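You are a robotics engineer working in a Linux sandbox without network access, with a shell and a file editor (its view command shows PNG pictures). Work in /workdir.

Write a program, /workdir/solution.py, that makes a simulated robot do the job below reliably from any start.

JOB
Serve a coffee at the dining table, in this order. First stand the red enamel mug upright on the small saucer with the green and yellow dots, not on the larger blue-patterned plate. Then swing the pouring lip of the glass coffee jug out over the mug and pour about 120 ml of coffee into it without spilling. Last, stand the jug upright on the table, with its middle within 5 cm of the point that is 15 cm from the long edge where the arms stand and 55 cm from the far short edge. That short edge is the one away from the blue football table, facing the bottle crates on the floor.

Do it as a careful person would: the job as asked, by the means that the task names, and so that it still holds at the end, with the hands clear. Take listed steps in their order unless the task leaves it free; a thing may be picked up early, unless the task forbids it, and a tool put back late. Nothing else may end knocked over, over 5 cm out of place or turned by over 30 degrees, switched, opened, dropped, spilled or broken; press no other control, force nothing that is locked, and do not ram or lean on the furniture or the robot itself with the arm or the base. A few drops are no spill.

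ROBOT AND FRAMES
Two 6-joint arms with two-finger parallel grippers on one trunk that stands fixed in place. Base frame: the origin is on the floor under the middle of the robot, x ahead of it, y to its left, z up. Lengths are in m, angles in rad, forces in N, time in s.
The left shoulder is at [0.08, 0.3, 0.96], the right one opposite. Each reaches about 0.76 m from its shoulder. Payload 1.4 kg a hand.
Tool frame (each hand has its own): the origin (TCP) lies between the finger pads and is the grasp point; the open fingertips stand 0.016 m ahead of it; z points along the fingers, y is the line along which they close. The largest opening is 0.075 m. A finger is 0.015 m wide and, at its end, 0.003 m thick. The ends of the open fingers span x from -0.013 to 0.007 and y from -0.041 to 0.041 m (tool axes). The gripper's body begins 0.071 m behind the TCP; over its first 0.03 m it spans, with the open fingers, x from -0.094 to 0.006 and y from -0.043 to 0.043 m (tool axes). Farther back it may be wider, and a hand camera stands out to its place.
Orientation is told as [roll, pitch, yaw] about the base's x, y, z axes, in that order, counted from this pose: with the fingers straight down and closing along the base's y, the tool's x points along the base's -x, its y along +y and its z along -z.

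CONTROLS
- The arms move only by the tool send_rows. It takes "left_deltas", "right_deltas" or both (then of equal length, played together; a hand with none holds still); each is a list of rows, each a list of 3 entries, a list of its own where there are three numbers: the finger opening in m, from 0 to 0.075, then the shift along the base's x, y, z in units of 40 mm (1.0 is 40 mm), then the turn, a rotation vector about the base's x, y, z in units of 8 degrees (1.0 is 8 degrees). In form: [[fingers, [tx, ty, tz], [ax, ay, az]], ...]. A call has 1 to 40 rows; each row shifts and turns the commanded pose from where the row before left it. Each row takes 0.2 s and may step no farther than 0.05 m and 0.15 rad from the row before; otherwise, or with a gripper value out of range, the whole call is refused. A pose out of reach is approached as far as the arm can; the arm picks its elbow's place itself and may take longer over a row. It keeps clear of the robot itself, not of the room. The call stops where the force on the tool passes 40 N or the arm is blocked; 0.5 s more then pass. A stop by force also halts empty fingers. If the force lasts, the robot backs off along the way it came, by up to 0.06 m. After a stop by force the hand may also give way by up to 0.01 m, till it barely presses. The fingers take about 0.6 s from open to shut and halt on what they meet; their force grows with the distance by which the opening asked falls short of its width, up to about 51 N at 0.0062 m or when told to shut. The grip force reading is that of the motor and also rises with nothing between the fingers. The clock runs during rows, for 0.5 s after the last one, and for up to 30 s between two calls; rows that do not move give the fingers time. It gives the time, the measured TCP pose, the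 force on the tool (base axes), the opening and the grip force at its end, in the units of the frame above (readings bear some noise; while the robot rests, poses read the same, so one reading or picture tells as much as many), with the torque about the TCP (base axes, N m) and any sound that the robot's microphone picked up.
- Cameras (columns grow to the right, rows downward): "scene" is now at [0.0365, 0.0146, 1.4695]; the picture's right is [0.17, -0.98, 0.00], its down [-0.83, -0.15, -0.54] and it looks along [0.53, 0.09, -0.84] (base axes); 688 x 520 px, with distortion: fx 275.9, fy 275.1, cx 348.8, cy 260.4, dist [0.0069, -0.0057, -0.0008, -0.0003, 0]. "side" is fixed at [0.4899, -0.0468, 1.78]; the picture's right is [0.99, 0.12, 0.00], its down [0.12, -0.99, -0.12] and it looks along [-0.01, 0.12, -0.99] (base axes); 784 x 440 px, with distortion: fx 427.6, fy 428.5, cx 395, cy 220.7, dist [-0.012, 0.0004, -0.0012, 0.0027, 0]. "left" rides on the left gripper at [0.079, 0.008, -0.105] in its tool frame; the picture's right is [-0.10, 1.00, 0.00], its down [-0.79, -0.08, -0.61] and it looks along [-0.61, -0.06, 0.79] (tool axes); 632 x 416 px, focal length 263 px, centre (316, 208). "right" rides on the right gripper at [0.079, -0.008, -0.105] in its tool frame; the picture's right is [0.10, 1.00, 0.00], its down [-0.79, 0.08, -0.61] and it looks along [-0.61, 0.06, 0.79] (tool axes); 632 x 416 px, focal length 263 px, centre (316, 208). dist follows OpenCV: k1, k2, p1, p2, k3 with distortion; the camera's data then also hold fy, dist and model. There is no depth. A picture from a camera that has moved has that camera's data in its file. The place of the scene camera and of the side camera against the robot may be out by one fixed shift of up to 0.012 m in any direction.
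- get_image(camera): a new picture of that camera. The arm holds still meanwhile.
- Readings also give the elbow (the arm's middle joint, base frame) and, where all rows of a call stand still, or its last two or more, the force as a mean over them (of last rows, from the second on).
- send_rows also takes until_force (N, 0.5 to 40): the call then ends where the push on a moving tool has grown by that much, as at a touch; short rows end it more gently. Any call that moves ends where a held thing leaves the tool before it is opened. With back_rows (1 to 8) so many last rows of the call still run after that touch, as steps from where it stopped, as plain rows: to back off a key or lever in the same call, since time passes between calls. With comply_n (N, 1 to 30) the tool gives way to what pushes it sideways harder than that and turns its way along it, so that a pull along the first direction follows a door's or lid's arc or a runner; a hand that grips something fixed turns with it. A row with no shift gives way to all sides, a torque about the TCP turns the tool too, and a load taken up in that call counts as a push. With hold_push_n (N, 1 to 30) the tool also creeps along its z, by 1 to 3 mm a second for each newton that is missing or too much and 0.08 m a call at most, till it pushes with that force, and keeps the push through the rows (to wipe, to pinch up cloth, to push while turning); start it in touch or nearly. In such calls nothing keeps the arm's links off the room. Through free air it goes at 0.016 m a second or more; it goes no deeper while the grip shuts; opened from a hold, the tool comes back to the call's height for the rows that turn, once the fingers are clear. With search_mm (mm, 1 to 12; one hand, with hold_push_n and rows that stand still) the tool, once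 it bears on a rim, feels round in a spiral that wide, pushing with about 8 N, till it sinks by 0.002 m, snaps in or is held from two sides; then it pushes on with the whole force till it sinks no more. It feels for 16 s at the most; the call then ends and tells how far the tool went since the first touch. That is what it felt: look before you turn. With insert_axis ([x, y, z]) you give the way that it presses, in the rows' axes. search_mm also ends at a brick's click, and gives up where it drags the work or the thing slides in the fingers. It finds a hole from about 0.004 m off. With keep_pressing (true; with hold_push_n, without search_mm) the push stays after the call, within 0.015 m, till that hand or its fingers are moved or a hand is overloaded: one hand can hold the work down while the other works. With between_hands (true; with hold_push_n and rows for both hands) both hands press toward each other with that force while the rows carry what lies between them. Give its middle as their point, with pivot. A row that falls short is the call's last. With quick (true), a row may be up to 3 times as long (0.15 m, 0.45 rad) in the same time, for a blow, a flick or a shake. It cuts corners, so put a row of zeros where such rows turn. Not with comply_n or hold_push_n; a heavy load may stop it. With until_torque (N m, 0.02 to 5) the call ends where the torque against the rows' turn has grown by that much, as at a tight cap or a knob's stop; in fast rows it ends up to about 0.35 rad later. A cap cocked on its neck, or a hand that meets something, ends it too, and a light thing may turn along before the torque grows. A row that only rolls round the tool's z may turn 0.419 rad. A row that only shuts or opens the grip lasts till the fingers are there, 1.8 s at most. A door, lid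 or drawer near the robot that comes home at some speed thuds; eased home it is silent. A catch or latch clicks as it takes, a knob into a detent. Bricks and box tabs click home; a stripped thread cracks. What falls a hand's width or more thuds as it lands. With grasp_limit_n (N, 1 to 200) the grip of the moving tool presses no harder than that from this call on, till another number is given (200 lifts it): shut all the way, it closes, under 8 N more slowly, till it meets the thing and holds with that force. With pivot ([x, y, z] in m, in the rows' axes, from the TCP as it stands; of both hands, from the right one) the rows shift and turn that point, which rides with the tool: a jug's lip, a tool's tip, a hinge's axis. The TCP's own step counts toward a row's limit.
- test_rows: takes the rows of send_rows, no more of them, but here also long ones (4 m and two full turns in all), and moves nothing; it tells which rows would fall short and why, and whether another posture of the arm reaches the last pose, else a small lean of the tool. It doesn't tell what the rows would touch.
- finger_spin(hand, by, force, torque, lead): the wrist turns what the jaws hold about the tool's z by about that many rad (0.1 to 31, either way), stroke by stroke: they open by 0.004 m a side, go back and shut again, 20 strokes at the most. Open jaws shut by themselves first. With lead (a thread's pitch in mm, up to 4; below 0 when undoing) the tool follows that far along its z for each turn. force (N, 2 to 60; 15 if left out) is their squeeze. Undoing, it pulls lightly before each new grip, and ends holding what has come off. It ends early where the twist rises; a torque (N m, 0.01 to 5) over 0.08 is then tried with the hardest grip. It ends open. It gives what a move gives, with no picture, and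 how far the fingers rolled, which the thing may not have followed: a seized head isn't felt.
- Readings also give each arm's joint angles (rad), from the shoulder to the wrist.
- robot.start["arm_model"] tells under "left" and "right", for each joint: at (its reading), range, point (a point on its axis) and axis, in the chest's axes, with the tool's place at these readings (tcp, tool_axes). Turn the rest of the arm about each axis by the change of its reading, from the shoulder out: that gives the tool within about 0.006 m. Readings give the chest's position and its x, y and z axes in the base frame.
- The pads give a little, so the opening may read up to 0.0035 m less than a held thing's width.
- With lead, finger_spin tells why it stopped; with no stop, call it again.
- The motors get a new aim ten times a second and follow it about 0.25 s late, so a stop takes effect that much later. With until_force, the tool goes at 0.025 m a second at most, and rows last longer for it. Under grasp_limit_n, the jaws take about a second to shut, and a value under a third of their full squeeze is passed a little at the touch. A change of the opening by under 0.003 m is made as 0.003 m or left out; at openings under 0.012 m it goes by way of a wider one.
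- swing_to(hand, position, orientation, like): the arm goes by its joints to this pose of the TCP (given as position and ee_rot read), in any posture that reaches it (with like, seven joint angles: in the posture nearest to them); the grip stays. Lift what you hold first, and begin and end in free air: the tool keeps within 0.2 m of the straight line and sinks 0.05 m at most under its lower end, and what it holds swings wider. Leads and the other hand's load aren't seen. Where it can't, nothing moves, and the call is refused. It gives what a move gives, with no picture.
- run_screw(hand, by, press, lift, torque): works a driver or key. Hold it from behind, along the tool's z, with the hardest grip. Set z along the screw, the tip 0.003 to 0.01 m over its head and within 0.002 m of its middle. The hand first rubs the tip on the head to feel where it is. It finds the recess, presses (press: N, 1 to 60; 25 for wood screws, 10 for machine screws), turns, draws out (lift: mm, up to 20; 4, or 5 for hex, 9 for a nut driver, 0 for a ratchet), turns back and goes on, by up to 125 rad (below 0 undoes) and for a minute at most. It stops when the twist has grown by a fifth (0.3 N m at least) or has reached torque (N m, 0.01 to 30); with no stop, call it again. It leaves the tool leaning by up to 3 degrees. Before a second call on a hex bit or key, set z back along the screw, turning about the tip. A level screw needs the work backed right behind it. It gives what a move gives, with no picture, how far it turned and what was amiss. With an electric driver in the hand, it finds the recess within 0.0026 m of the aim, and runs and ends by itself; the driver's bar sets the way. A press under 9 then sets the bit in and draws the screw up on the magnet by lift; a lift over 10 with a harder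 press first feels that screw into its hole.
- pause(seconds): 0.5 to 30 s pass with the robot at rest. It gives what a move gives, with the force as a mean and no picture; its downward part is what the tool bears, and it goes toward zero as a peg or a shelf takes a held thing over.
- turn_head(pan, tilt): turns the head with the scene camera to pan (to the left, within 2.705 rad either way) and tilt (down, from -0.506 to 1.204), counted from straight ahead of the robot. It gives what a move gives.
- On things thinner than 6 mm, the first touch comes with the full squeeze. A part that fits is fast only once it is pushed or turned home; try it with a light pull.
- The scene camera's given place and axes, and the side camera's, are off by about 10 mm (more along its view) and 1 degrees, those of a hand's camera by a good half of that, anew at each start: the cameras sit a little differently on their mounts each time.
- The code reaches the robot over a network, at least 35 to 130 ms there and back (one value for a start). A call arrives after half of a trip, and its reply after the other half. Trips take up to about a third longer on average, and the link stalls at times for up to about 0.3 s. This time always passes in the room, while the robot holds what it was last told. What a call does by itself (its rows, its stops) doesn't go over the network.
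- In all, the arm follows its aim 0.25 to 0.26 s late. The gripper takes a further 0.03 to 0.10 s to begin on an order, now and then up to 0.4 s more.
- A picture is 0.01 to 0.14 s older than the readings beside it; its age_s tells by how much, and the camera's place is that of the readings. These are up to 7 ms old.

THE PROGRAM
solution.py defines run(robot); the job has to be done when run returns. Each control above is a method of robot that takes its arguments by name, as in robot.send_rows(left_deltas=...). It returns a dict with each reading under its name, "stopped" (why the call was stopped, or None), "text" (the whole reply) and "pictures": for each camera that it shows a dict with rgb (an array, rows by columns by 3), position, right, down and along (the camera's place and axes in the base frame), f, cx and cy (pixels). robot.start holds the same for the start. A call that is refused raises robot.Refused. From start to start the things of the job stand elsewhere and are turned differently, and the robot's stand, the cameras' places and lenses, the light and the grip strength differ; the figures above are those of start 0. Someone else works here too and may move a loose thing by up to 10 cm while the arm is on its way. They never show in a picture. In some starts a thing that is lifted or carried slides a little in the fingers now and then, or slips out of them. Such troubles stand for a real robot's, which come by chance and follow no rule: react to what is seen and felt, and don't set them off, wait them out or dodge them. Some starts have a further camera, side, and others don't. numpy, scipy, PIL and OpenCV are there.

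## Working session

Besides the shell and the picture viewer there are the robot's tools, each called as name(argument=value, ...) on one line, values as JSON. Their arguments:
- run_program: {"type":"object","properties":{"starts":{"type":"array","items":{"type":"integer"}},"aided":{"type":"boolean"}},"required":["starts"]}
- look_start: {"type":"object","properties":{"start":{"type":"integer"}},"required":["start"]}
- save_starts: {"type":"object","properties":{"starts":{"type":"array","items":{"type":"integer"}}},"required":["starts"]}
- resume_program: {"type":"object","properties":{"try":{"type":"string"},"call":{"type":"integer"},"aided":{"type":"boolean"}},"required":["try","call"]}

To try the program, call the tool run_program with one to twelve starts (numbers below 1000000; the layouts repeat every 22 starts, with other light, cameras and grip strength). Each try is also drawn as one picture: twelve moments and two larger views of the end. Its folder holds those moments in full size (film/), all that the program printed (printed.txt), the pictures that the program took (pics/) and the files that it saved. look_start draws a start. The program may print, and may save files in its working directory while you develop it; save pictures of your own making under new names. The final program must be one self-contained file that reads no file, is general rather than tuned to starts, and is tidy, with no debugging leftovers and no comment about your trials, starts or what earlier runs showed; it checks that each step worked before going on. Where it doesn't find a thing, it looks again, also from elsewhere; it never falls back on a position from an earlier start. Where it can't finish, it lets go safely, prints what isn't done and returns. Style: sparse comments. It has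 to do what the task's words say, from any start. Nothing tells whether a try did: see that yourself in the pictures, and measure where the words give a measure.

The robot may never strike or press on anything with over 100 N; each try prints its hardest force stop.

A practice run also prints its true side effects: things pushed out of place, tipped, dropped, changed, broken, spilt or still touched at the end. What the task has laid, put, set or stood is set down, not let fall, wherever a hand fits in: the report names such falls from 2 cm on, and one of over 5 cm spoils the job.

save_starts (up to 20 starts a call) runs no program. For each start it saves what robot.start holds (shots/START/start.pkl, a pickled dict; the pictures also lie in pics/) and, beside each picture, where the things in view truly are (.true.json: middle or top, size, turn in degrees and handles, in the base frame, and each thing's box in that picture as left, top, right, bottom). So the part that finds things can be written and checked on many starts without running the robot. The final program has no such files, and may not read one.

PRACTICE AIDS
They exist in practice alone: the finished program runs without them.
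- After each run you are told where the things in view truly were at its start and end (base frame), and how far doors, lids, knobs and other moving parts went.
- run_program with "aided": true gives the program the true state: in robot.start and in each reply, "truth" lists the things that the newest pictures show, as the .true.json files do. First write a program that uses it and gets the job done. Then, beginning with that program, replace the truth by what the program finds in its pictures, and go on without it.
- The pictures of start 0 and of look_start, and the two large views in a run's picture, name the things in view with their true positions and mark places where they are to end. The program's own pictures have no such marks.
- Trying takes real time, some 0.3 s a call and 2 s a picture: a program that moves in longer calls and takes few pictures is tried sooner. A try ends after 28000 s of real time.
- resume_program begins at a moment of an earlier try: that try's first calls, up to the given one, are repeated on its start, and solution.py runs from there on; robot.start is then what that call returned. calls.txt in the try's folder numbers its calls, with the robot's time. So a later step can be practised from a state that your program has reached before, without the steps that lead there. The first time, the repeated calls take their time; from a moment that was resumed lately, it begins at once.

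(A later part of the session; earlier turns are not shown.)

```bash
cd /workdir && cat src/b_view.py
```

```text
# ---------------------------------------------------------------- pictures and outlines

class View:
    """A picture with its camera's pose; `covered` marks what the camera's own hand hides."""

    def __init__(self, picture):
        self.focal = np.array([picture["f"], picture.get("fy", picture["f"])])
        self.centre = np.array([picture["cx"], picture["cy"]])
        rgb = np.ascontiguousarray(picture["rgb"])
        if picture.get("dist") is not None:
            lens = np.array([[self.focal[0], 0, self.centre[0]], [0, self.focal[1], self.centre[1]], Z])
            rgb = cv2.undistort(rgb, lens, np.asarray(picture["dist"], float))
        self.rgb = cv2.GaussianBlur(rgb.astype(np.float32), (0, 0), 0.6)
        axes = np.array([picture["right"], picture["down"], picture["along"]]).T
        self.pose = Pose(picture["position"], turn(turn_vector(axes)))
        self.covered = np.ones(rgb.shape[:2], np.uint8)
        self.covered[3:-3, 3:-3] = 0

    def project(self, points):
        q = (points - self.pose.p) @ self.pose.R
        return q[..., :2] / np.maximum(q[..., 2:], 0.01) * self.focal + self.centre

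    def ray(self, pixels):
        q = (np.asarray(pixels) - self.centre) / self.focal
        return q @ self.pose.R[:, :2].T + self.pose.up

    def at_height(self, pixels, z):
        ray = self.ray(pixels)
        return self.pose.p + ray * (z - self.pose.p[2]) / np.minimum(ray[..., 2:], -0.05)

    def colours(self, pixels, image=None):
        grid = pixels.reshape(len(pixels), -1, 2).astype(np.float32)
        image = self.rgb if image is None else image
        found = cv2.remap(image, grid, None, cv2.INTER_LINEAR, borderMode=cv2.BORDER_REPLICATE)
        return found.reshape(pixels.shape[:-1] + image.shape[2:])

    def shows(self, pixels):
        u, v = np.moveaxis(np.clip(np.rint(pixels), 0, np.array(self.covered.shape[::-1]) - 1).astype(int), -1, 0)
        return self.covered[v, u] == 0

    def cover(self, points):
        hull = cv2.convexHull(np.clip(self.project(points), -3000, 3000).astype(np.int32))
        cv2.fillConvexPoly(self.covered, hull, 1)
        cv2.polylines(self.covered, [hull], True, 1, 5)


# An outline is an array of samples: point, tangent, inward direction, and the colour
# weights under which the inside is the brighter side.
DARK = (-1.0, 0.0, 0.0)
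SOOTY = (-0.15, -0.25, -0.6)
RED = (0.3, -1.0, 0.0)
COOL = (-0.6, 0.2, 0.7)


def stroke(points, tangents, inward, tint):
    return np.stack(np.broadcast_arrays(points, tangents, inward, np.array(tint)), 1)


def line(a, b, count):
    a, b = np.array(a, float), np.array(b, float)
    return a + (np.arange(count)[:, None] + 0.5) / count * (b - a), np.tile(unit(b - a), (count, 1))


def arc(radius, z, middle, half, count):
    angles = middle + half * (2 * (np.arange(count) + 0.5) / count - 1)
    return radius * level(angles) + z * Z, level(angles + pi / 2)


def tube(axis, tangents, radius, eye, tint):
    """Both flanks of a rod as seen from the eye."""
    sight = eye - axis
    square = sight - tangents * (sight * tangents).sum(1)[:, None]
    k = np.minimum(radius / norm(square), 0.9)[:, None]
    across, toward = unit(np.cross(tangents, square)), unit(square)
    radius = np.reshape(radius, (-1, 1))
    flanks = [s * across * np.sqrt(1 - k * k) + toward * k for s in (1, -1)]
    return np.vstack([stroke(axis + radius * out, tangents, -out, tint) for out in flanks])


Trace = namedtuple("Trace", "points pixels normals tints")


def trace(view, outline, pose):
    """The visible samples of an outline in the picture, with their outward normals."""
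    samples = outline(pose.inverse(view.pose.p))
    points = pose(samples[:, 0])
    pixels = view.project(points)
    along, inward = (view.project(points + 1e-4 * samples[:, i] @ pose.R.T) - pixels for i in (1, 2))
    normals = unit(along[:, ::-1] * [1, -1])
    normals *= -np.sign((normals * inward).sum(1))[:, None]
    keep = view.shows(pixels)
    return Trace(samples[keep, 0], pixels[keep], normals[keep], samples[keep, 3])


def find_edges(view, seen, reach):
    """For each sample, the best edge along its normal, and how far to trust it."""
    steps = np.arange(-reach - 1.5, reach + 1.6, 0.5)
    spots = seen.pixels[:, None] + steps[:, None] * seen.normals[:, None]
    along = seen.normals[:, None, ::-1] * [1, -1]
    rgb = sum(view.colours(spots + s * along) for s in (-1.2, 0, 1.2)) / 3
    value = (rgb * seen.tints[:, None]).sum(2) / (rgb.mean((1, 2))[:, None] + 25)
    drop, steps = value[:, :-4] - value[:, 4:], steps[2:-2]
    peak = (drop[:, 1:-1] >= drop[:, :-2]) & (drop[:, 1:-1] > drop[:, 2:])
    merit = peak * np.minimum(drop[:, 1:-1], 0.3) * np.exp(-0.4 * (steps[1:-1] / reach) ** 2)
    best, row = merit.argmax(1) + 1, np.arange(len(drop))
    a, b, c = (drop[row, best + i] for i in (-1, 0, 1))
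    offset = steps[best] + 0.25 * np.clip((a - c) / np.minimum(a - 2 * b + c, -1e-6), -1, 1)
    return seen.pixels + offset[:, None] * seen.normals, np.clip((merit.max(1) - 0.03) / 0.08, 0, 1)


Fit = namedtuple("Fit", "pose quality")
NO_FIT = Fit(None, 0.0)


def refine(views, outline, guess, spread, reaches=(6, 4, 3, 2, 2), pivot=0.06 * Z, prior=None):
    """Pull an outline onto the pictures' edges; spread bounds the shift and the turn about the pivot."""
    pose, prior, stiff = guess, prior or guess, 1 / np.asarray(spread) ** 2
    for reach in reaches:
        traces = [(view, trace(view, outline, pose)) for view in views]
        found = [(view, seen, *find_edges(view, seen, reach)) for view, seen in traces if len(seen.points) > 11]
        if not found:
            return NO_FIT
        for _ in range(4):
            rows, misses, middle = [], [], pose(pivot)
            for view, seen, edges, _ in found:
                points = pose(seen.points)
                q = view.pose.inverse(points)
                scaled = seen.normals * view.focal / q[:, 2:]
                slope = np.c_[scaled, -(scaled * q[:, :2]).sum(1) / q[:, 2]] @ view.pose.R.T
                rows.append(np.c_[slope, np.cross(points - middle, slope)])
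                misses.append(((edges - view.project(points)) * seen.normals).sum(1))
            rows, miss, trust = np.vstack(rows), np.concatenate(misses), np.concatenate([f[3] for f in found])
            weight = trust / (1 + (miss / (0.3 * reach)) ** 2)
            drift = np.r_[middle - prior(pivot), turn_vector(pose.R @ prior.R.T)]
            step = np.linalg.solve((rows.T * weight) @ rows + np.diag(stiff), rows.T @ (weight * miss) - stiff * drift)
            pose = pose.turned(turn(step[3:]), middle) + step[:3]
    return Fit(pose, float((trust * np.exp(-0.5 * (miss / 0.9) ** 2)).sum() / (len(miss) + 8)))


def sweep(view, outline, guess, window, ranges, count, pivot=0.06 * Z):
    """The likeliest poses near a guess, by sliding its outline over the picture at several ranges."""
    pad, tries = window + 6, []
    image = cv2.copyMakeBorder(cv2.GaussianBlur(view.rgb, (0, 0), 1.0), *[pad] * 4, cv2.BORDER_REPLICATE)
    image /= cv2.blur(image.mean(2), (15, 15))[..., None] + 25
    planes, sight = {}, guess(pivot) - view.pose.p
    for extra in ranges:
        pose = guess + extra * unit(sight)
        seen = trace(view, outline, pose)
        if len(seen.points) < 12:
            continue
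        score = np.zeros((2 * window + 1,) * 2, np.float32)
        for pixel, normal, tint in zip(seen.pixels, seen.normals, map(tuple, seen.tints)):
            if tint not in planes:
                planes[tint] = image @ np.float32(tint)
            inner, outer = (planes[tint][v:v + len(score), u:u + len(score)]
                            for u, v in np.rint(pixel + 6 + np.outer([-2, 2], normal)).astype(int))
            score += np.clip(inner - outer, -0.1, 0.25)
        for v, u in np.argwhere((score == cv2.dilate(score, np.ones((7, 7)))) & (score > 0.6 * score.max())):
            aim = view.ray(view.project(pose(pivot)) + [u - window, v - window])
            moved = pose.turned(between(sight, aim), view.pose.p)
            tries.append((score[v, u] / (len(seen.points) + 8), moved))
    return [pose for _, pose in sorted(tries, key=lambda t: -t[0])[:count]]


def best_of(fits):
    return max(fits, key=lambda fit: fit.quality, default=NO_FIT)


# ---------------------------------------------------------------- the hand in its own camera

def finger_outline(width):
    edges = [((0.0068, 0.0032, 0.0126), (0.0072, 0.0074, -0.0126), 8, -Y),
             ((0.0072, 0.0074, -0.0126), (0.0075, 0.0144, -0.03), 6, -Y),
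             ((0.0068, 0.0008, 0.0146), (0.0068, 0.0012, 0.0146), 2, -Z),
             ((0.0048, 0, 0.0146), (-0.0061, 0, 0.0137), 3, Y),
             ((-0.0061, 0, 0.0137), (-0.039, 0.0014, -0.025), 12, Y)]
    one = np.vstack([stroke(*line(a, b, count), inward, DARK) for a, b, count, inward in edges])
    one[:, 0, 1] += width / 2
    both = np.vstack([one, one * [1, -1, 1]])
    return lambda eye: both


def hand_solids(width):
    """Convex pieces of the gripper, in the tool frame."""
    finger = np.array([[0.007, 0, 0.015], [-0.007, 0, 0.015], [0.007, 0.003, 0.015], [0.008, 0, -0.06],
                       [0.008, 0.028, -0.055], [-0.07, 0, -0.06], [-0.07, 0.028, -0.06]]) + width / 2 * Y
    rail = [[x, y, z] for x in (0.006, -0.09) for y in (-0.07, 0.07) for z in (-0.058, -0.09)]
    return finger, finger * [1, -1, 1], np.array(rail)


def camera_mount(hand):
    right = unit([-0.0977 * SIDE[hand], 0.9952, 0])
    down = unit(np.cross([-0.609, -0.0598 * SIDE[hand], 0.791], right))
    return Pose([0.0793, 0.0078 * SIDE[hand], -0.1044], np.array([right, down, np.cross(right, down)]).T)


def fit_mount(hand, pictures):
    """The camera's true pose on the hand, from pictures of the open fingers."""
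    views, outline, stated = [View(picture) for picture in pictures], finger_outline(OPEN), camera_mount(hand)
    for view in views:
        view.pose = stated
    starts = [Pose(pose.p) for view in views
              for pose in sweep(view, outline, Pose(), 45, np.arange(-0.033, 0.034, 0.003), 3, pivot=0 * Z)]
    spread = [0.01] * 3 + [0.007] * 3
    fit = best_of([refine(views, outline, start, spread, pivot=0 * Z, prior=Pose()) for start in starts])
    return Fit(fit.pose and fit.pose.inverse @ stated, fit.quality)
```

```bash
cd /workdir && cat src/c_things.py src/d_rig.py
```

```text
# ---------------------------------------------------------------- the things
# Each has its origin under its middle. The mug's handle points along x, the jug's along -x.

TABLE_Z = 0.76
TABLE_HALF = np.array([0.42, 0.72])
MUG_RIM, MUG_TOP = 0.0394, 0.0783
JUG_LIP = np.array([0.046, 0, 0.105])
JUG_MIDDLE = 0.04 * Z
ROD, ROD_Z, ROD_END = 0.0072, 0.0945, -0.1019


def mug_body(eye):
    facing, wall = heading(eye), line(0.012 * Z, 0.06 * Z, 8)
    return np.vstack([tube(*arc(MUG_RIM, MUG_TOP, facing, pi, 36), 0.0022, eye, DARK),
                      tube(*wall, np.interp(wall[0][:, 2], [0.01, 0.07], [0.0368, 0.0397]), eye, RED),
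                      stroke(*arc(0.0376, 0.002, facing, 1.0, 14), Z, RED)])


def mug_handle(eye):
    corners = [(0.048, 0, 0.0615), (0.069, 0, 0.058), (0.072, 0, 0.036), (0.05, 0, 0.022)]
    return np.vstack([tube(*line(a, b, 4), 0.004, eye, RED) for a, b in zip(corners, corners[1:])])


def saucer_body(eye):
    return np.vstack([stroke(*arc(0.078, 0.0225, 0, pi, 48), -level(np.linspace(-pi, pi, 48)), COOL),
                      tube(*arc(0.0475, 0.009, 0, pi, 12), 0.001, eye, DARK)])


def jug_body(eye):
    facing, near = heading(eye), np.arccos(min(0.0502 / np.hypot(*eye[:2]), 1)) - 0.25
    belly = line(0.01 * Z, 0.04 * Z, 5)
    return np.vstack([stroke(*arc(0.0502, 0.0863, facing, near, 16), Z, SOOTY),
                      stroke(*arc(0.0502, 0.1013, facing, near, 16), -Z, SOOTY),
                      stroke(*arc(0.0502, 0.0863, facing + pi, 1.0, 12), Z, DARK),
                      stroke(*arc(0.0511, 0.1011, facing + pi, 1.2, 16), -Z, DARK),
                      tube(*line(0.0863 * Z, 0.1013 * Z, 2), 0.0502, eye, DARK),
                      tube(*belly, np.interp(belly[0][:, 2], [0.01, 0.04], [0.0488, 0.0559]), eye, DARK),
                      stroke(*arc(0.0457, 0.003, facing, 0.9, 10), Z, DARK)])


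def jug_handle(eye):
    x, z = ROD_END + 0.016, ROD_Z - 0.016
    points, tangents = (part[:, [0, 2, 1]] for part in arc(0.016, 0, 0.75 * pi, pi / 4, 4))
    return np.vstack([tube(*line((-0.056, 0, ROD_Z), (x, 0, ROD_Z), 6), ROD, eye, DARK),
                      tube(points + [x, 0, z], tangents, ROD, eye, DARK),
                      tube(*line((ROD_END, 0, z), (ROD_END, 0, 0.029), 8), ROD, eye, DARK)])


def ring(radius, z, count=8):
    return arc(radius, z, 0, pi, count)[0]


def soft(value, low, high):
    return np.clip((value - low) / (high - low), 0, 1)


# Likenesses take the logarithms of red, green and blue, less those of the table's wood.
def like_wood(r, g, b):
    return soft(abs(g - 0.55 * r - 0.45 * b), 0.06, 0.015) * soft(abs(r - b), 0.7, 0.4) * soft(r, -0.9, -0.5)


def like_enamel(r, g, b):
    return soft(r - 1.5 * g + 0.5 * b, 0.2, 0.45)


def like_china(r, g, b):
    return soft(b - r, 0.2, 0.4) * soft(b, 0.3, 0.55)


def like_dots(r, g, b):
    return soft(g - 0.45 * r - 0.55 * b, 0.02, 0.1) * soft(g, -0.2, 0.1)


def like_coffee(r, g, b):
    return soft(r, -0.3, -0.8) * soft(r - g, 0.15, 0.0)


class Thing:
    """What a thing looks like, how it is held by its rim, and where it was last seen."""

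    def __init__(self, name, body, handle, probes, balls, rim=None, weight=0.0):
        self.name, self.body, self.handle, self.probes = name, body, handle, probes
        self.balls, self.rim, self.weight = np.array(balls), rim, weight
        self.pose = None

    def outline(self, eye):
        return np.vstack([self.body(eye), self.handle(eye)]) if self.handle else self.body(eye)


def the_things():
    mug = Thing("mug", mug_body, mug_handle,
                [(like_enamel, np.vstack([ring(0.028, 0.012), ring(0.028, 0.04), ring(0.025, 0.07)]), 1.0),
                 (like_enamel, ring(0.085, 0.04, 12), -1.0)],
                [[0, 0, 0.045, 0.055], [0.055, 0, 0.042, 0.028]], (0.038, 0.064), 1.8)
    saucer = Thing("saucer", saucer_body, None,
                   [(like_china, ring(0.062, 0.016, 16), 0.6), (like_china, ring(0.095, 0.02, 16), -0.8),
                    (like_dots, np.vstack([ring(0.012, 0.008, 6), ring(0.024, 0.008), ring(0.037, 0.008, 11)]), 0.6)],
                   [[*p, 0.025] for p in ring(0.06, 0.005)])
    jug = Thing("jug", jug_body, jug_handle,
                [(like_coffee, np.vstack([ring(0.04, 0.012), ring(0.03, 0.03), ring(0.05, 0.094, 12)]), 1.0),
                 (like_coffee, ring(0.1, 0.05, 12), -1.0)],
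                [[0, 0, 0.052, 0.07], [-0.085, 0, 0.085, 0.028], [-0.1, 0, 0.045, 0.02]], (0.048, 0.088), 8.2)
    return mug, saucer, jug


def top_grid(pitch):
    x, y = (np.arange(pitch - half, half, pitch) for half in TABLE_HALF)
    return np.stack(np.broadcast_arrays(x[:, None], y, 0.0), -1).reshape(-1, 3)


def tones(view, table):
    logs, spots = np.log(view.rgb + 8), view.project(table(top_grid(0.03)))
    if view.shows(spots).sum() < 10:
        return np.zeros((3,) + logs.shape[:2], np.float32)
    return np.moveaxis(logs - np.median(view.colours(spots[view.shows(spots)], logs), 0), -1, 0)


def probe(view, image, points):
    pixels = view.project(points)
    return view.colours(pixels, image) * view.shows(pixels)


def step_strength(inner, outer):
    """How plainly wood gives way to something else, at each of several distances from an edge."""
    return soft(norm(inner - outer), 0.2, 1.2).min(0)


def find_table(view, guess):
    """The table top as a rectangle of colour steps along the planks. It levels the camera's pose."""
    r, g, b = tones(view, guess)
    wood = cv2.blur(like_wood(r, g, b), (5, 5))
    colour = cv2.medianBlur(np.dstack([(g - 0.55 * r - 0.45 * b) / 0.05, g / 0.2, (r - b) / 0.25]), 3)
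    cells = np.stack(np.broadcast_arrays(*np.ogrid[-0.7:0.7:0.005, -1.3:1.3:0.005], 0.0), -1)

    middle = Pose([0.8, 0, TABLE_Z])(cells[70:210, 160:360])
    slope = np.gradient(view.colours(view.project(middle), g))
    doubled = (slope[0] + 1j * slope[1]) ** 2 * cv2.erode(probe(view, wood, middle), np.ones((3, 3)))
    frame = upright([0.85, 0, TABLE_Z], np.angle((doubled / (abs(doubled) + 0.001)).sum()) / 2)

    pixels = view.project(frame(cells))
    flat, woody, shown = view.colours(pixels, colour), view.colours(pixels, wood), view.shows(pixels)
    score, half = 0, np.rint(TABLE_HALF / 0.005).astype(int)
    for axis, sign in ((0, -1), (0, 1), (1, -1), (1, 1)):
        inner, outer = (np.array([np.roll(flat, s * sign * k, axis) for k in (1, 2, 4)]) for s in (1, -1))
        edge = step_strength(inner, outer) * np.roll(woody, 4 * sign, axis) * np.roll(shown, -4 * sign, axis)
        length, play = np.ones((2, 2), int)
        length[axis], play[1 - axis] = 2 * half[1 - axis], 7
        side = cv2.blur(cv2.dilate(edge, np.ones(play[::-1])), tuple(map(int, length)), borderType=cv2.BORDER_CONSTANT)
        score = score + np.roll(side, -sign * half[axis], axis)
    inside = (abs(cells[..., :2]) < [0.28, 0.58]).all(-1)
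    start = frame @ Pose(cells[inside][score[inside].argmax()])

    corners = TABLE_HALF * np.array([[-1, -1], [1, -1], [1, 1], [-1, 1], [-1, -1]])
    sides = [line([*a, 0], [*b, 0], 60) for a, b in zip(corners, corners[1:])]
    edge, inward = np.vstack([s[0] for s in sides]), np.cross(Z, np.vstack([s[1] for s in sides]))

    def merit(pose, widths):
        pixels = view.project(pose(edge + np.multiply.outer([widths, -widths], inward)))
        seen = view.shows(pixels).all((0, 1)) * view.colours(pixels[0], wood)[-1]
        return (step_strength(*view.colours(pixels, colour)) * seen).mean()

    def placed(v):
        table = upright(start.p + [v[0], v[1], 0], start.yaw + v[2])
        return table, (table + v[3] * Z).turned(turn([v[4], v[5], 0]), view.pose.p)

    v, spread = np.zeros(6), np.array([1, 1, 0.03, 0.012, 0.015, 0.015])
    for widths in np.array([[0.02, 0.025, 0.035], [0.01, 0.015, 0.025], [0.004, 0.01, 0.018]]):
        v = minimize(lambda v: 0.003 * ((v / spread) ** 2).sum() - merit(placed(v)[1], widths), v, method="Nelder-Mead",
                     options={"initial_simplex": v + widths[1] * np.eye(7, 6), "xatol": 5e-4}).x
    table, seen = placed(v)
    view.pose = table @ seen.inverse @ view.pose
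    return Fit(table, merit(table, widths))


def candidates(view, table, thing, count=3):
    """The places on the table whose colours are most like the thing's."""
    places, colours = table(top_grid(0.01)), tones(view, table)
    score = sum(weight * probe(view, like(*colours), places[:, None] + points).mean(1)
                for like, points, weight in thing.probes)
    found = []
    while len(found) < count and score.max() > 0.3:
        best = places[score.argmax()]
        found.append(Fit(Pose(best), score.max()))
        score[norm(places - best) < 0.06] = 0
    return found


def contrast(view, outline, pose):
    seen = trace(view, outline, pose)
    if not len(seen.points):
        return 0.0
    inner, outer = (view.colours(seen.pixels + s * seen.normals) for s in (-1.5, 1.5))
    return np.clip(((inner - outer) * seen.tints).sum(1) / (outer.mean(1) + 25), -0.3, 0.3).sum()


def with_handle(view, thing, pose):
    """The pose turned about its own axis to where the handle shows best."""
    if not thing.handle:
        return pose
    turns = [pose @ upright(0 * Z, yaw) for yaw in rad(np.arange(0, 360, 3))]
    return max(turns, key=lambda turned: contrast(view, thing.handle, turned))


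def fit_near(view, outline, guess, window, spread):
    starts = [guess] + sweep(view, outline, guess, window, np.arange(-2, 3) * window / 4000, 4)
    return best_of([refine([view], outline, start, spread) for start in starts])

# ---------------------------------------------------------------- the robot

def step(a, b):
    return b.p - a.p, turn_vector(b.R @ a.R.T)


def stepped(pose, shift, twist):
    return Pose(pose.p + shift, turn(twist) @ pose.R)


def eased(knots, speed, spin):
    """Poses 0.2 s apart along straight legs, easing in and out; speed in m/s, spin in rad/s."""
    legs = [step(a, b) for a, b in zip(knots, knots[1:])]
    times = np.cumsum([0] + [max(norm(shift) / speed, norm(twist) / spin, 1e-3) for shift, twist in legs])
    ramp = min(3, int(times[-1] / 0.4))
    count = int(np.ceil(times[-1] / 0.2)) + ramp
    pace = np.minimum(np.minimum(np.arange(1, count + 1), np.arange(count, 0, -1)), ramp + 1)
    path = []
    for t in times[-1] * np.cumsum(pace) / pace.sum():
        i = min(np.searchsorted(times, t), len(legs)) - 1
        part = (t - times[i]) / (times[i + 1] - times[i])
        path.append(stepped(knots[i], part * legs[i][0], part * legs[i][1]))
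    return path


class Arm:
    """One arm. It keeps track of the commanded pose, which leads the measured one under a load."""

    def __init__(self, rig, hand):
        self.rig, self.hand = rig, hand
        self.opening = float(np.clip(self.width, 0, OPEN))
        self.mount = camera_mount(hand)
        self.command = self.aim = self.pose
        self.load = NO_LOAD

    @property
    def pose(self):
        rolled = Rotation.from_euler("xyz", self.rig.state[self.hand + "_ee_rot"]).as_matrix()
        return Pose(self.rig.state[self.hand + "_position"], rolled @ FINGERS_DOWN)

    @property
    def width(self):
        return self.rig.state[self.hand + "_width"]

    def send(self, commands, **options):
        """Play commanded poses, one a row; tells why they were cut short, if they were."""
        rows = []
        for command in commands:
            shift, twist = step(self.command, command)
            parts = int(max(norm(shift) / 0.049, norm(twist) / 0.148)) + 1
            rows += [[self.opening, (shift / parts / 0.04).tolist(), (twist / parts / rad(8)).tolist()]] * parts
            self.command = command
        for i in range(0, len(rows), 40):
            reply = self.rig.call("send_rows", **{self.hand + "_deltas": rows[i:i + 40]}, **options)
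            cut = reply["stopped"] or next((key for key in reply if "out of reach" in key), None)
            if cut:
                self.aim = self.pose
                self.command = self.aim if reply["stopped"] else braced(self.hand, self.aim, self.load)
                return cut
        return None

    def course(self, poses, speed, spin):
        path = eased([self.aim, *poses], speed, spin)
        self.aim = poses[-1]
        return [braced(self.hand, pose, self.load) for pose in path]

    def shift_load(self, load, rows):
        """Commands that take a load up, or hand it over to the table, without moving the tool."""
        middle, weights = (load if load.weight else self.load).middle, np.linspace(self.load.weight, load.weight, rows + 1)
        self.load = load
        return [braced(self.hand, self.aim, Load(weight, middle)) for weight in weights[1:]]

    def move(self, *poses, speed=0.2, spin=0.7, rest=1, **options):
        commands = self.course(poses, speed, spin)
        return self.send(commands + commands[-1:] * rest, **options)

    def nudge(self, pose, speed=0.05, spin=0.25, rest=1):
        """Move by what the measured pose lacks of `pose`."""
        return self.move(stepped(self.aim, *step(self.pose, pose)), speed=speed, spin=spin, rest=rest)

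    def settle(self, pose, within=0.0015):
        """Work off what friction leaves of a move."""
        for _ in range(3):
            shift, twist = step(self.pose, pose)
            if (norm(shift) < within and norm(twist) < 8 * within) or self.nudge(pose):
                return

    def grip(self, opening, **options):
        self.opening = opening
        self.send([self.command] * 4, **options)

    def look(self):
        view = View(self.rig.picture(self.hand))
        view.hand = view.pose @ camera_mount(self.hand).inverse
        view.pose = view.hand @ self.mount
        for solid in hand_solids(self.width):
            view.cover(view.hand(solid))
        return view


class Rig:
    def __init__(self, robot):
        self.robot, self.state = robot, dict(robot.start)
        self.left, self.right = Arm(self, "left"), Arm(self, "right")

    def call(self, control, **arguments):
        reply = getattr(self.robot, control)(**arguments)
        self.state.update(reply)
        return reply

    def picture(self, camera):
        return self.robot.get_image(camera=camera)["pictures"][camera]

    def look(self, pan, tilt):
        now = self.state["head pan, tilt"]
        if abs(now[0] - pan) + abs(now[1] - tilt) > 0.02:
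            self.call("turn_head", pan=float(pan), tilt=float(tilt))
        return View(self.picture("scene"))
```

```bash
cd /workdir && cat mk dev/spy.py dev/pourlib.py dev/e11.py
```

```text
cd /workdir; cat src/a_math.py src/b_view.py src/c_things.py src/d_rig.py dev/spy.py dev/kinx.py dev/$1.py > solution.py

import pickle as _pk
np.set_printoptions(precision=4,suppress=True,linewidth=200)
class Spy:
    def __init__(s,robot):
        s._r=robot; s.start=robot.start; s.Refused=robot.Refused; s.log=[('start',dict(robot.start))]; s.T={}; s._note(robot.start)
    def _note(s,r):
        for t in r.get('truth',[]) or []: s.T[t['name']]=t
    def __getattr__(s,n):
        f=getattr(s._r,n)
        def g(**k):
            r=f(**k); d=dict(r); d['args']=k; s.log.append(('pic' if n=='get_image' else n,d)); s._note(r); return r
        return g
    def save(s): _pk.dump(s.log,open('log.pkl','wb'))
    def show(s,*names):
        for n in names:
            t=s.T[n]; print('   T',n,t['centre'],'yaw',t['yaw'],'tilt',t['tilt'],t['foot_top_z'],{k:v for k,v in t.items() if k not in ('name','centre','yaw','tilt','foot_top_z','size')})
    def true(s,n):
        t=s.T[n]
        if n=='coffee jug': return upright([*t['centre'][:2],t['foot_top_z'][0]],rad(t['yaw']+90))@Pose([0.0275,0,0])
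        return upright([*t['centre'][:2],t['foot_top_z'][0]],rad(t['yaw']))@Pose([-0.0185*(n=='enamel mug'),0,0])
def gaze(h,P,yaw,el,dist,off=18):
    y,e=rad([yaw,el]); R=pointing(y,e+rad(off))
    return Pose(P-dist*(cos(e)*level(y)-sin(e)*Z)-R@camera_mount(h).p,R)
def rep(a,want,tag=''):
    p=a.pose; print(tag,a.hand,'t',a.rig.state['time'],'err',np.round((p.p-want.p)*1000,1),np.round(np.degrees(turn_vector(p.R@want.R.T)),1),'F',a.rig.state[a.hand+'_contact_force'],a.rig.state[a.hand+'_ft_torque'],'w',a.width,a.rig.state[a.hand+'_gripper_force'],'slack',round(slack(a.hand,want),2))
def run(robot):
    spy=Spy(robot)
    try: main(spy)
    finally: spy.save()
MOUNTS= {'left': ([0.08039728247292247, 0.008641843061414987, -0.10411386933631459], [-0.49945033081225326, -0.5445497313366503, 1.6043305053331167]), 'right': ([0.07175870722763715, 0.0013215226389656429, -0.08980888679357349], [-0.5408483823334969, -0.48747229072738574, 1.4115511835790515])}
def pourpose(P,az,th,h=0.045,back=0.02):
    R=turn(az*Z)@turn(th*Y); lip=P+h*Z-back*level(az)
    return Pose(lip-R@[0.046,0,0.105],R)
def dev(a): return float(round(norm(a.pose.p-a.command.p),3)),float(round(norm(a.rig.state[a.hand+'_contact_force']),1))
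def gripA(dip,psi): return Pose([-0.0805,0,0.0945],turn(dip*X)@pointing(-pi/2,0,-pi/2)@turn(-psi*Y))@Pose(-0.002*Z)
def see(a,J,wide=True):
    v=a.look(); sp=[.04]*3+[.1]*3
    f=best_of([refine([v],jug_outline,g,sp) for g in ([J]+(sweep(v,jug_outline,J,40,np.arange(-.02,.021,.01),5) if wide else []))])
    rel=f.pose.inverse@v.hand; print('   see q',round(f.quality,2),'tool in jug',rel.p,rel.up,rel.R[:,1]); return f.pose

def P6(a): return Pose(a[0],turn(a[1]))
def S6(p): return [p.p.round(5).tolist(),turn_vector(p.R).round(5).tolist()]
def watch(L,Rt,G,M0,J0=None):
    v=L.look(); M=best_of([refine([v],mug_outline,g,[.04]*3+[.1]*3) for g in [M0]+sweep(v,mug_outline,M0,40,np.arange(-.02,.021,.01),4)])
    J0=J0 or Rt.pose@G.inverse
    J=best_of([refine([v],jug_body,g,[.03]*3+[.03]*3) for g in [J0]+sweep(v,jug_body,J0,40,np.arange(-.02,.021,.01),4)])
    print('   watch q %.2f %.2f'%(M.quality,J.quality),'lip-mug',np.round((J.pose(JUG_LIP)-M.pose(MUG_TOP*Z))*1000),'tilt %.1f'%np.degrees(np.arccos(J.pose.up[2])))
    return M.pose,J.pose
def truelip(robot):
    t=robot.T['coffee jug']; Jt=Pose(t['centre'],turn(rad(t['yaw']+90)*Z)@turn(rad(t['tilt'])*Y))@Pose([0.0275,0,-0.0525])
    print('   true lip-mug',np.round((Jt(JUG_LIP)-robot.true('enamel mug')(MUG_TOP*Z))*1000),'tilt',t['tilt'])
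def hh(th): return np.interp(th,[25,40,48,55,65,75],[0.09,0.07,0.061,0.054,0.045,0.04])
def gripX(dip,psi,x,deep): return Pose([x,0,0.0945],turn(dip*X)@pointing(-pi/2,0,-pi/2)@turn(-psi*Y))@Pose(deep*Z)
def pour(rig,robot,G,M,J,profile,az=rad(68),ahead=0.0):
    L,Rt=rig.left,rig.right; A=Rt.aim; lip=(A@G.inverse)(JUG_LIP); th0=profile[0][0]
    T=np.cumsum([p[1] for p in profile]); c=[]
    for t in np.arange(0.2,T[-1]+0.01,0.2):
        th=np.interp(t,T,[p[0] for p in profile])
        Rt.aim=A.turned(turn(rad(th-th0)*level(az+pi/2)),lip)+(hh(th)-hh(th0))*Z
        c.append(braced('right',Rt.aim,Rt.load))
    print(Rt.send(c),Rt.width); watch(L,Rt,G,M); truelip(robot)
MOUNTS= {'left': ([0.08039728247292247, 0.008641843061414987, -0.10411386933631459], [-0.49945033081225326, -0.5445497313366503, 1.6043305053331167]), 'right': ([0.07175870722763715, 0.0013215226389656429, -0.08980888679357349], [-0.5408483823334969, -0.48747229072738574, 1.4115511835790515])}
def pourpose(P,az,th,h=0.045,back=0.02):
    R=turn(az*Z)@turn(th*Y); lip=P+h*Z-back*level(az)
    return Pose(lip-R@[0.046,0,0.105],R)
def dev(a): return float(round(norm(a.pose.p-a.command.p),3)),float(round(norm(a.rig.state[a.hand+'_contact_force']),1))
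def gripA(dip,psi): return Pose([-0.0805,0,0.0945],turn(dip*X)@pointing(-pi/2,0,-pi/2)@turn(-psi*Y))@Pose(-0.002*Z)
def see(a,J,wide=True):
    v=a.look(); sp=[.04]*3+[.1]*3
    f=best_of([refine([v],jug_outline,g,sp) for g in ([J]+(sweep(v,jug_outline,J,40,np.arange(-.02,.021,.01),5) if wide else []))])
    rel=f.pose.inverse@v.hand; print('   see q',round(f.quality,2),'tool in jug',rel.p,rel.up,rel.R[:,1]); return f.pose

def P6(a): return Pose(a[0],turn(a[1]))
def S6(p): return [p.p.round(5).tolist(),turn_vector(p.R).round(5).tolist()]
def watch(L,Rt,G,M0,J0=None):
    v=L.look(); M=best_of([refine([v],mug_outline,g,[.04]*3+[.1]*3) for g in [M0]+sweep(v,mug_outline,M0,40,np.arange(-.02,.021,.01),4)])
    J0=J0 or Rt.pose@G.inverse
    J=best_of([refine([v],jug_body,g,[.03]*3+[.03]*3) for g in [J0]+sweep(v,jug_body,J0,40,np.arange(-.02,.021,.01),4)])
    print('   watch q %.2f %.2f'%(M.quality,J.quality),'lip-mug',np.round((J.pose(JUG_LIP)-M.pose(MUG_TOP*Z))*1000),'tilt %.1f'%np.degrees(np.arccos(J.pose.up[2])))
    return M.pose,J.pose
def truelip(robot):
    t=robot.T['coffee jug']; Jt=Pose(t['centre'],turn(rad(t['yaw']+90)*Z)@turn(rad(t['tilt'])*Y))@Pose([0.0275,0,-0.0525])
    print('   true lip-mug',np.round((Jt(JUG_LIP)-robot.true('enamel mug')(MUG_TOP*Z))*1000),'tilt',t['tilt'])
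def hh(th): return np.interp(th,[25,40,48,55,65,75],[0.09,0.07,0.061,0.054,0.045,0.04])
def gripX(dip,psi,x,deep): return Pose([x,0,0.0945],turn(dip*X)@pointing(-pi/2,0,-pi/2)@turn(-psi*Y))@Pose(deep*Z)
def pour(rig,robot,G,M,J,profile,az=rad(68),ahead=0.0):
    L,Rt=rig.left,rig.right; A=Rt.aim; lip=(A@G.inverse)(JUG_LIP); th0=profile[0][0]
    T=np.cumsum([p[1] for p in profile]); c=[]
    for t in np.arange(0.2,T[-1]+0.01,0.2):
        th=np.interp(t,T,[p[0] for p in profile])
        Rt.aim=A.turned(turn(rad(th-th0)*level(az+pi/2)),lip)+(hh(th)-hh(th0))*Z
        c.append(braced('right',Rt.aim,Rt.load))
    print(Rt.send(c),Rt.width); watch(L,Rt,G,M); truelip(robot)

def main(robot):
    rig=Rig(robot); L,Rt=rig.left,rig.right
    for a in (L,Rt): a.mount=P6(MOUNTS[a.hand])
    L.look(); M,J=[robot.true(n) for n in ('enamel mug','coffee jug')]; az=rad(68); rim=M(0.0805*Z)
    w=gaze('left',rim,-62,46,0.30,12); print(slack('left',w)); L.move(w); L.settle(w)
    G=gripX(rad(17),rad(27),-0.081,0.005); g=J@G; Rt.opening=0.036
    Rt.move(Pose([0.46,-0.3,0.92],pointing(0.3,rad(35),-1.0)),g@Pose(-0.05*Z)); J=see(Rt,J)
    Rt.settle(J@G@Pose(-0.02*Z)); J=see(Rt,J)
    Rt.settle(J@G); J=see(Rt,J); Rt.grip(0); J=see(Rt,J); robot.show('coffee jug')
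    G=J.inverse@Rt.pose; load=Load(8.0,G.inverse(0.04*Z))
    a=pourpose(rim,az,0,0.11,0.1)@G; b=pourpose(rim,az,rad(25),0.09,0.04)@G
    c=Rt.shift_load(load,4)+Rt.course([Rt.aim+0.06*Z,a,b],0.08,0.25)
    print(Rt.send(c+c[-1:]),Rt.width); see(Rt,Rt.pose@G.inverse); M,J=watch(L,Rt,G,M); truelip(robot)
    b=pourpose(rim,az,rad(45),hh(45)+0.012,0.01)@G
    Rt.nudge(b,speed=0.04,spin=0.15,rest=3)
    for _ in range(2):
        M,J=watch(L,Rt,G,M); truelip(robot)
        want=M(0.0805*Z)+hh(45)*Z-0.003*level(az); Rt.move(Rt.aim+(want-J(JUG_LIP)),speed=0.03,rest=2)
    M,J=watch(L,Rt,G,M); truelip(robot)
    print('calls',len(robot.log)-1); print('STATE',[S6(G),S6(Rt.aim),S6(Rt.pose),S6(M),S6(J)])
    pour(rig,robot,G,M,J,[(45,0),(54,0.6),(67,0.8),(67,2.0),(48,0.6),(45,0.4)])
```

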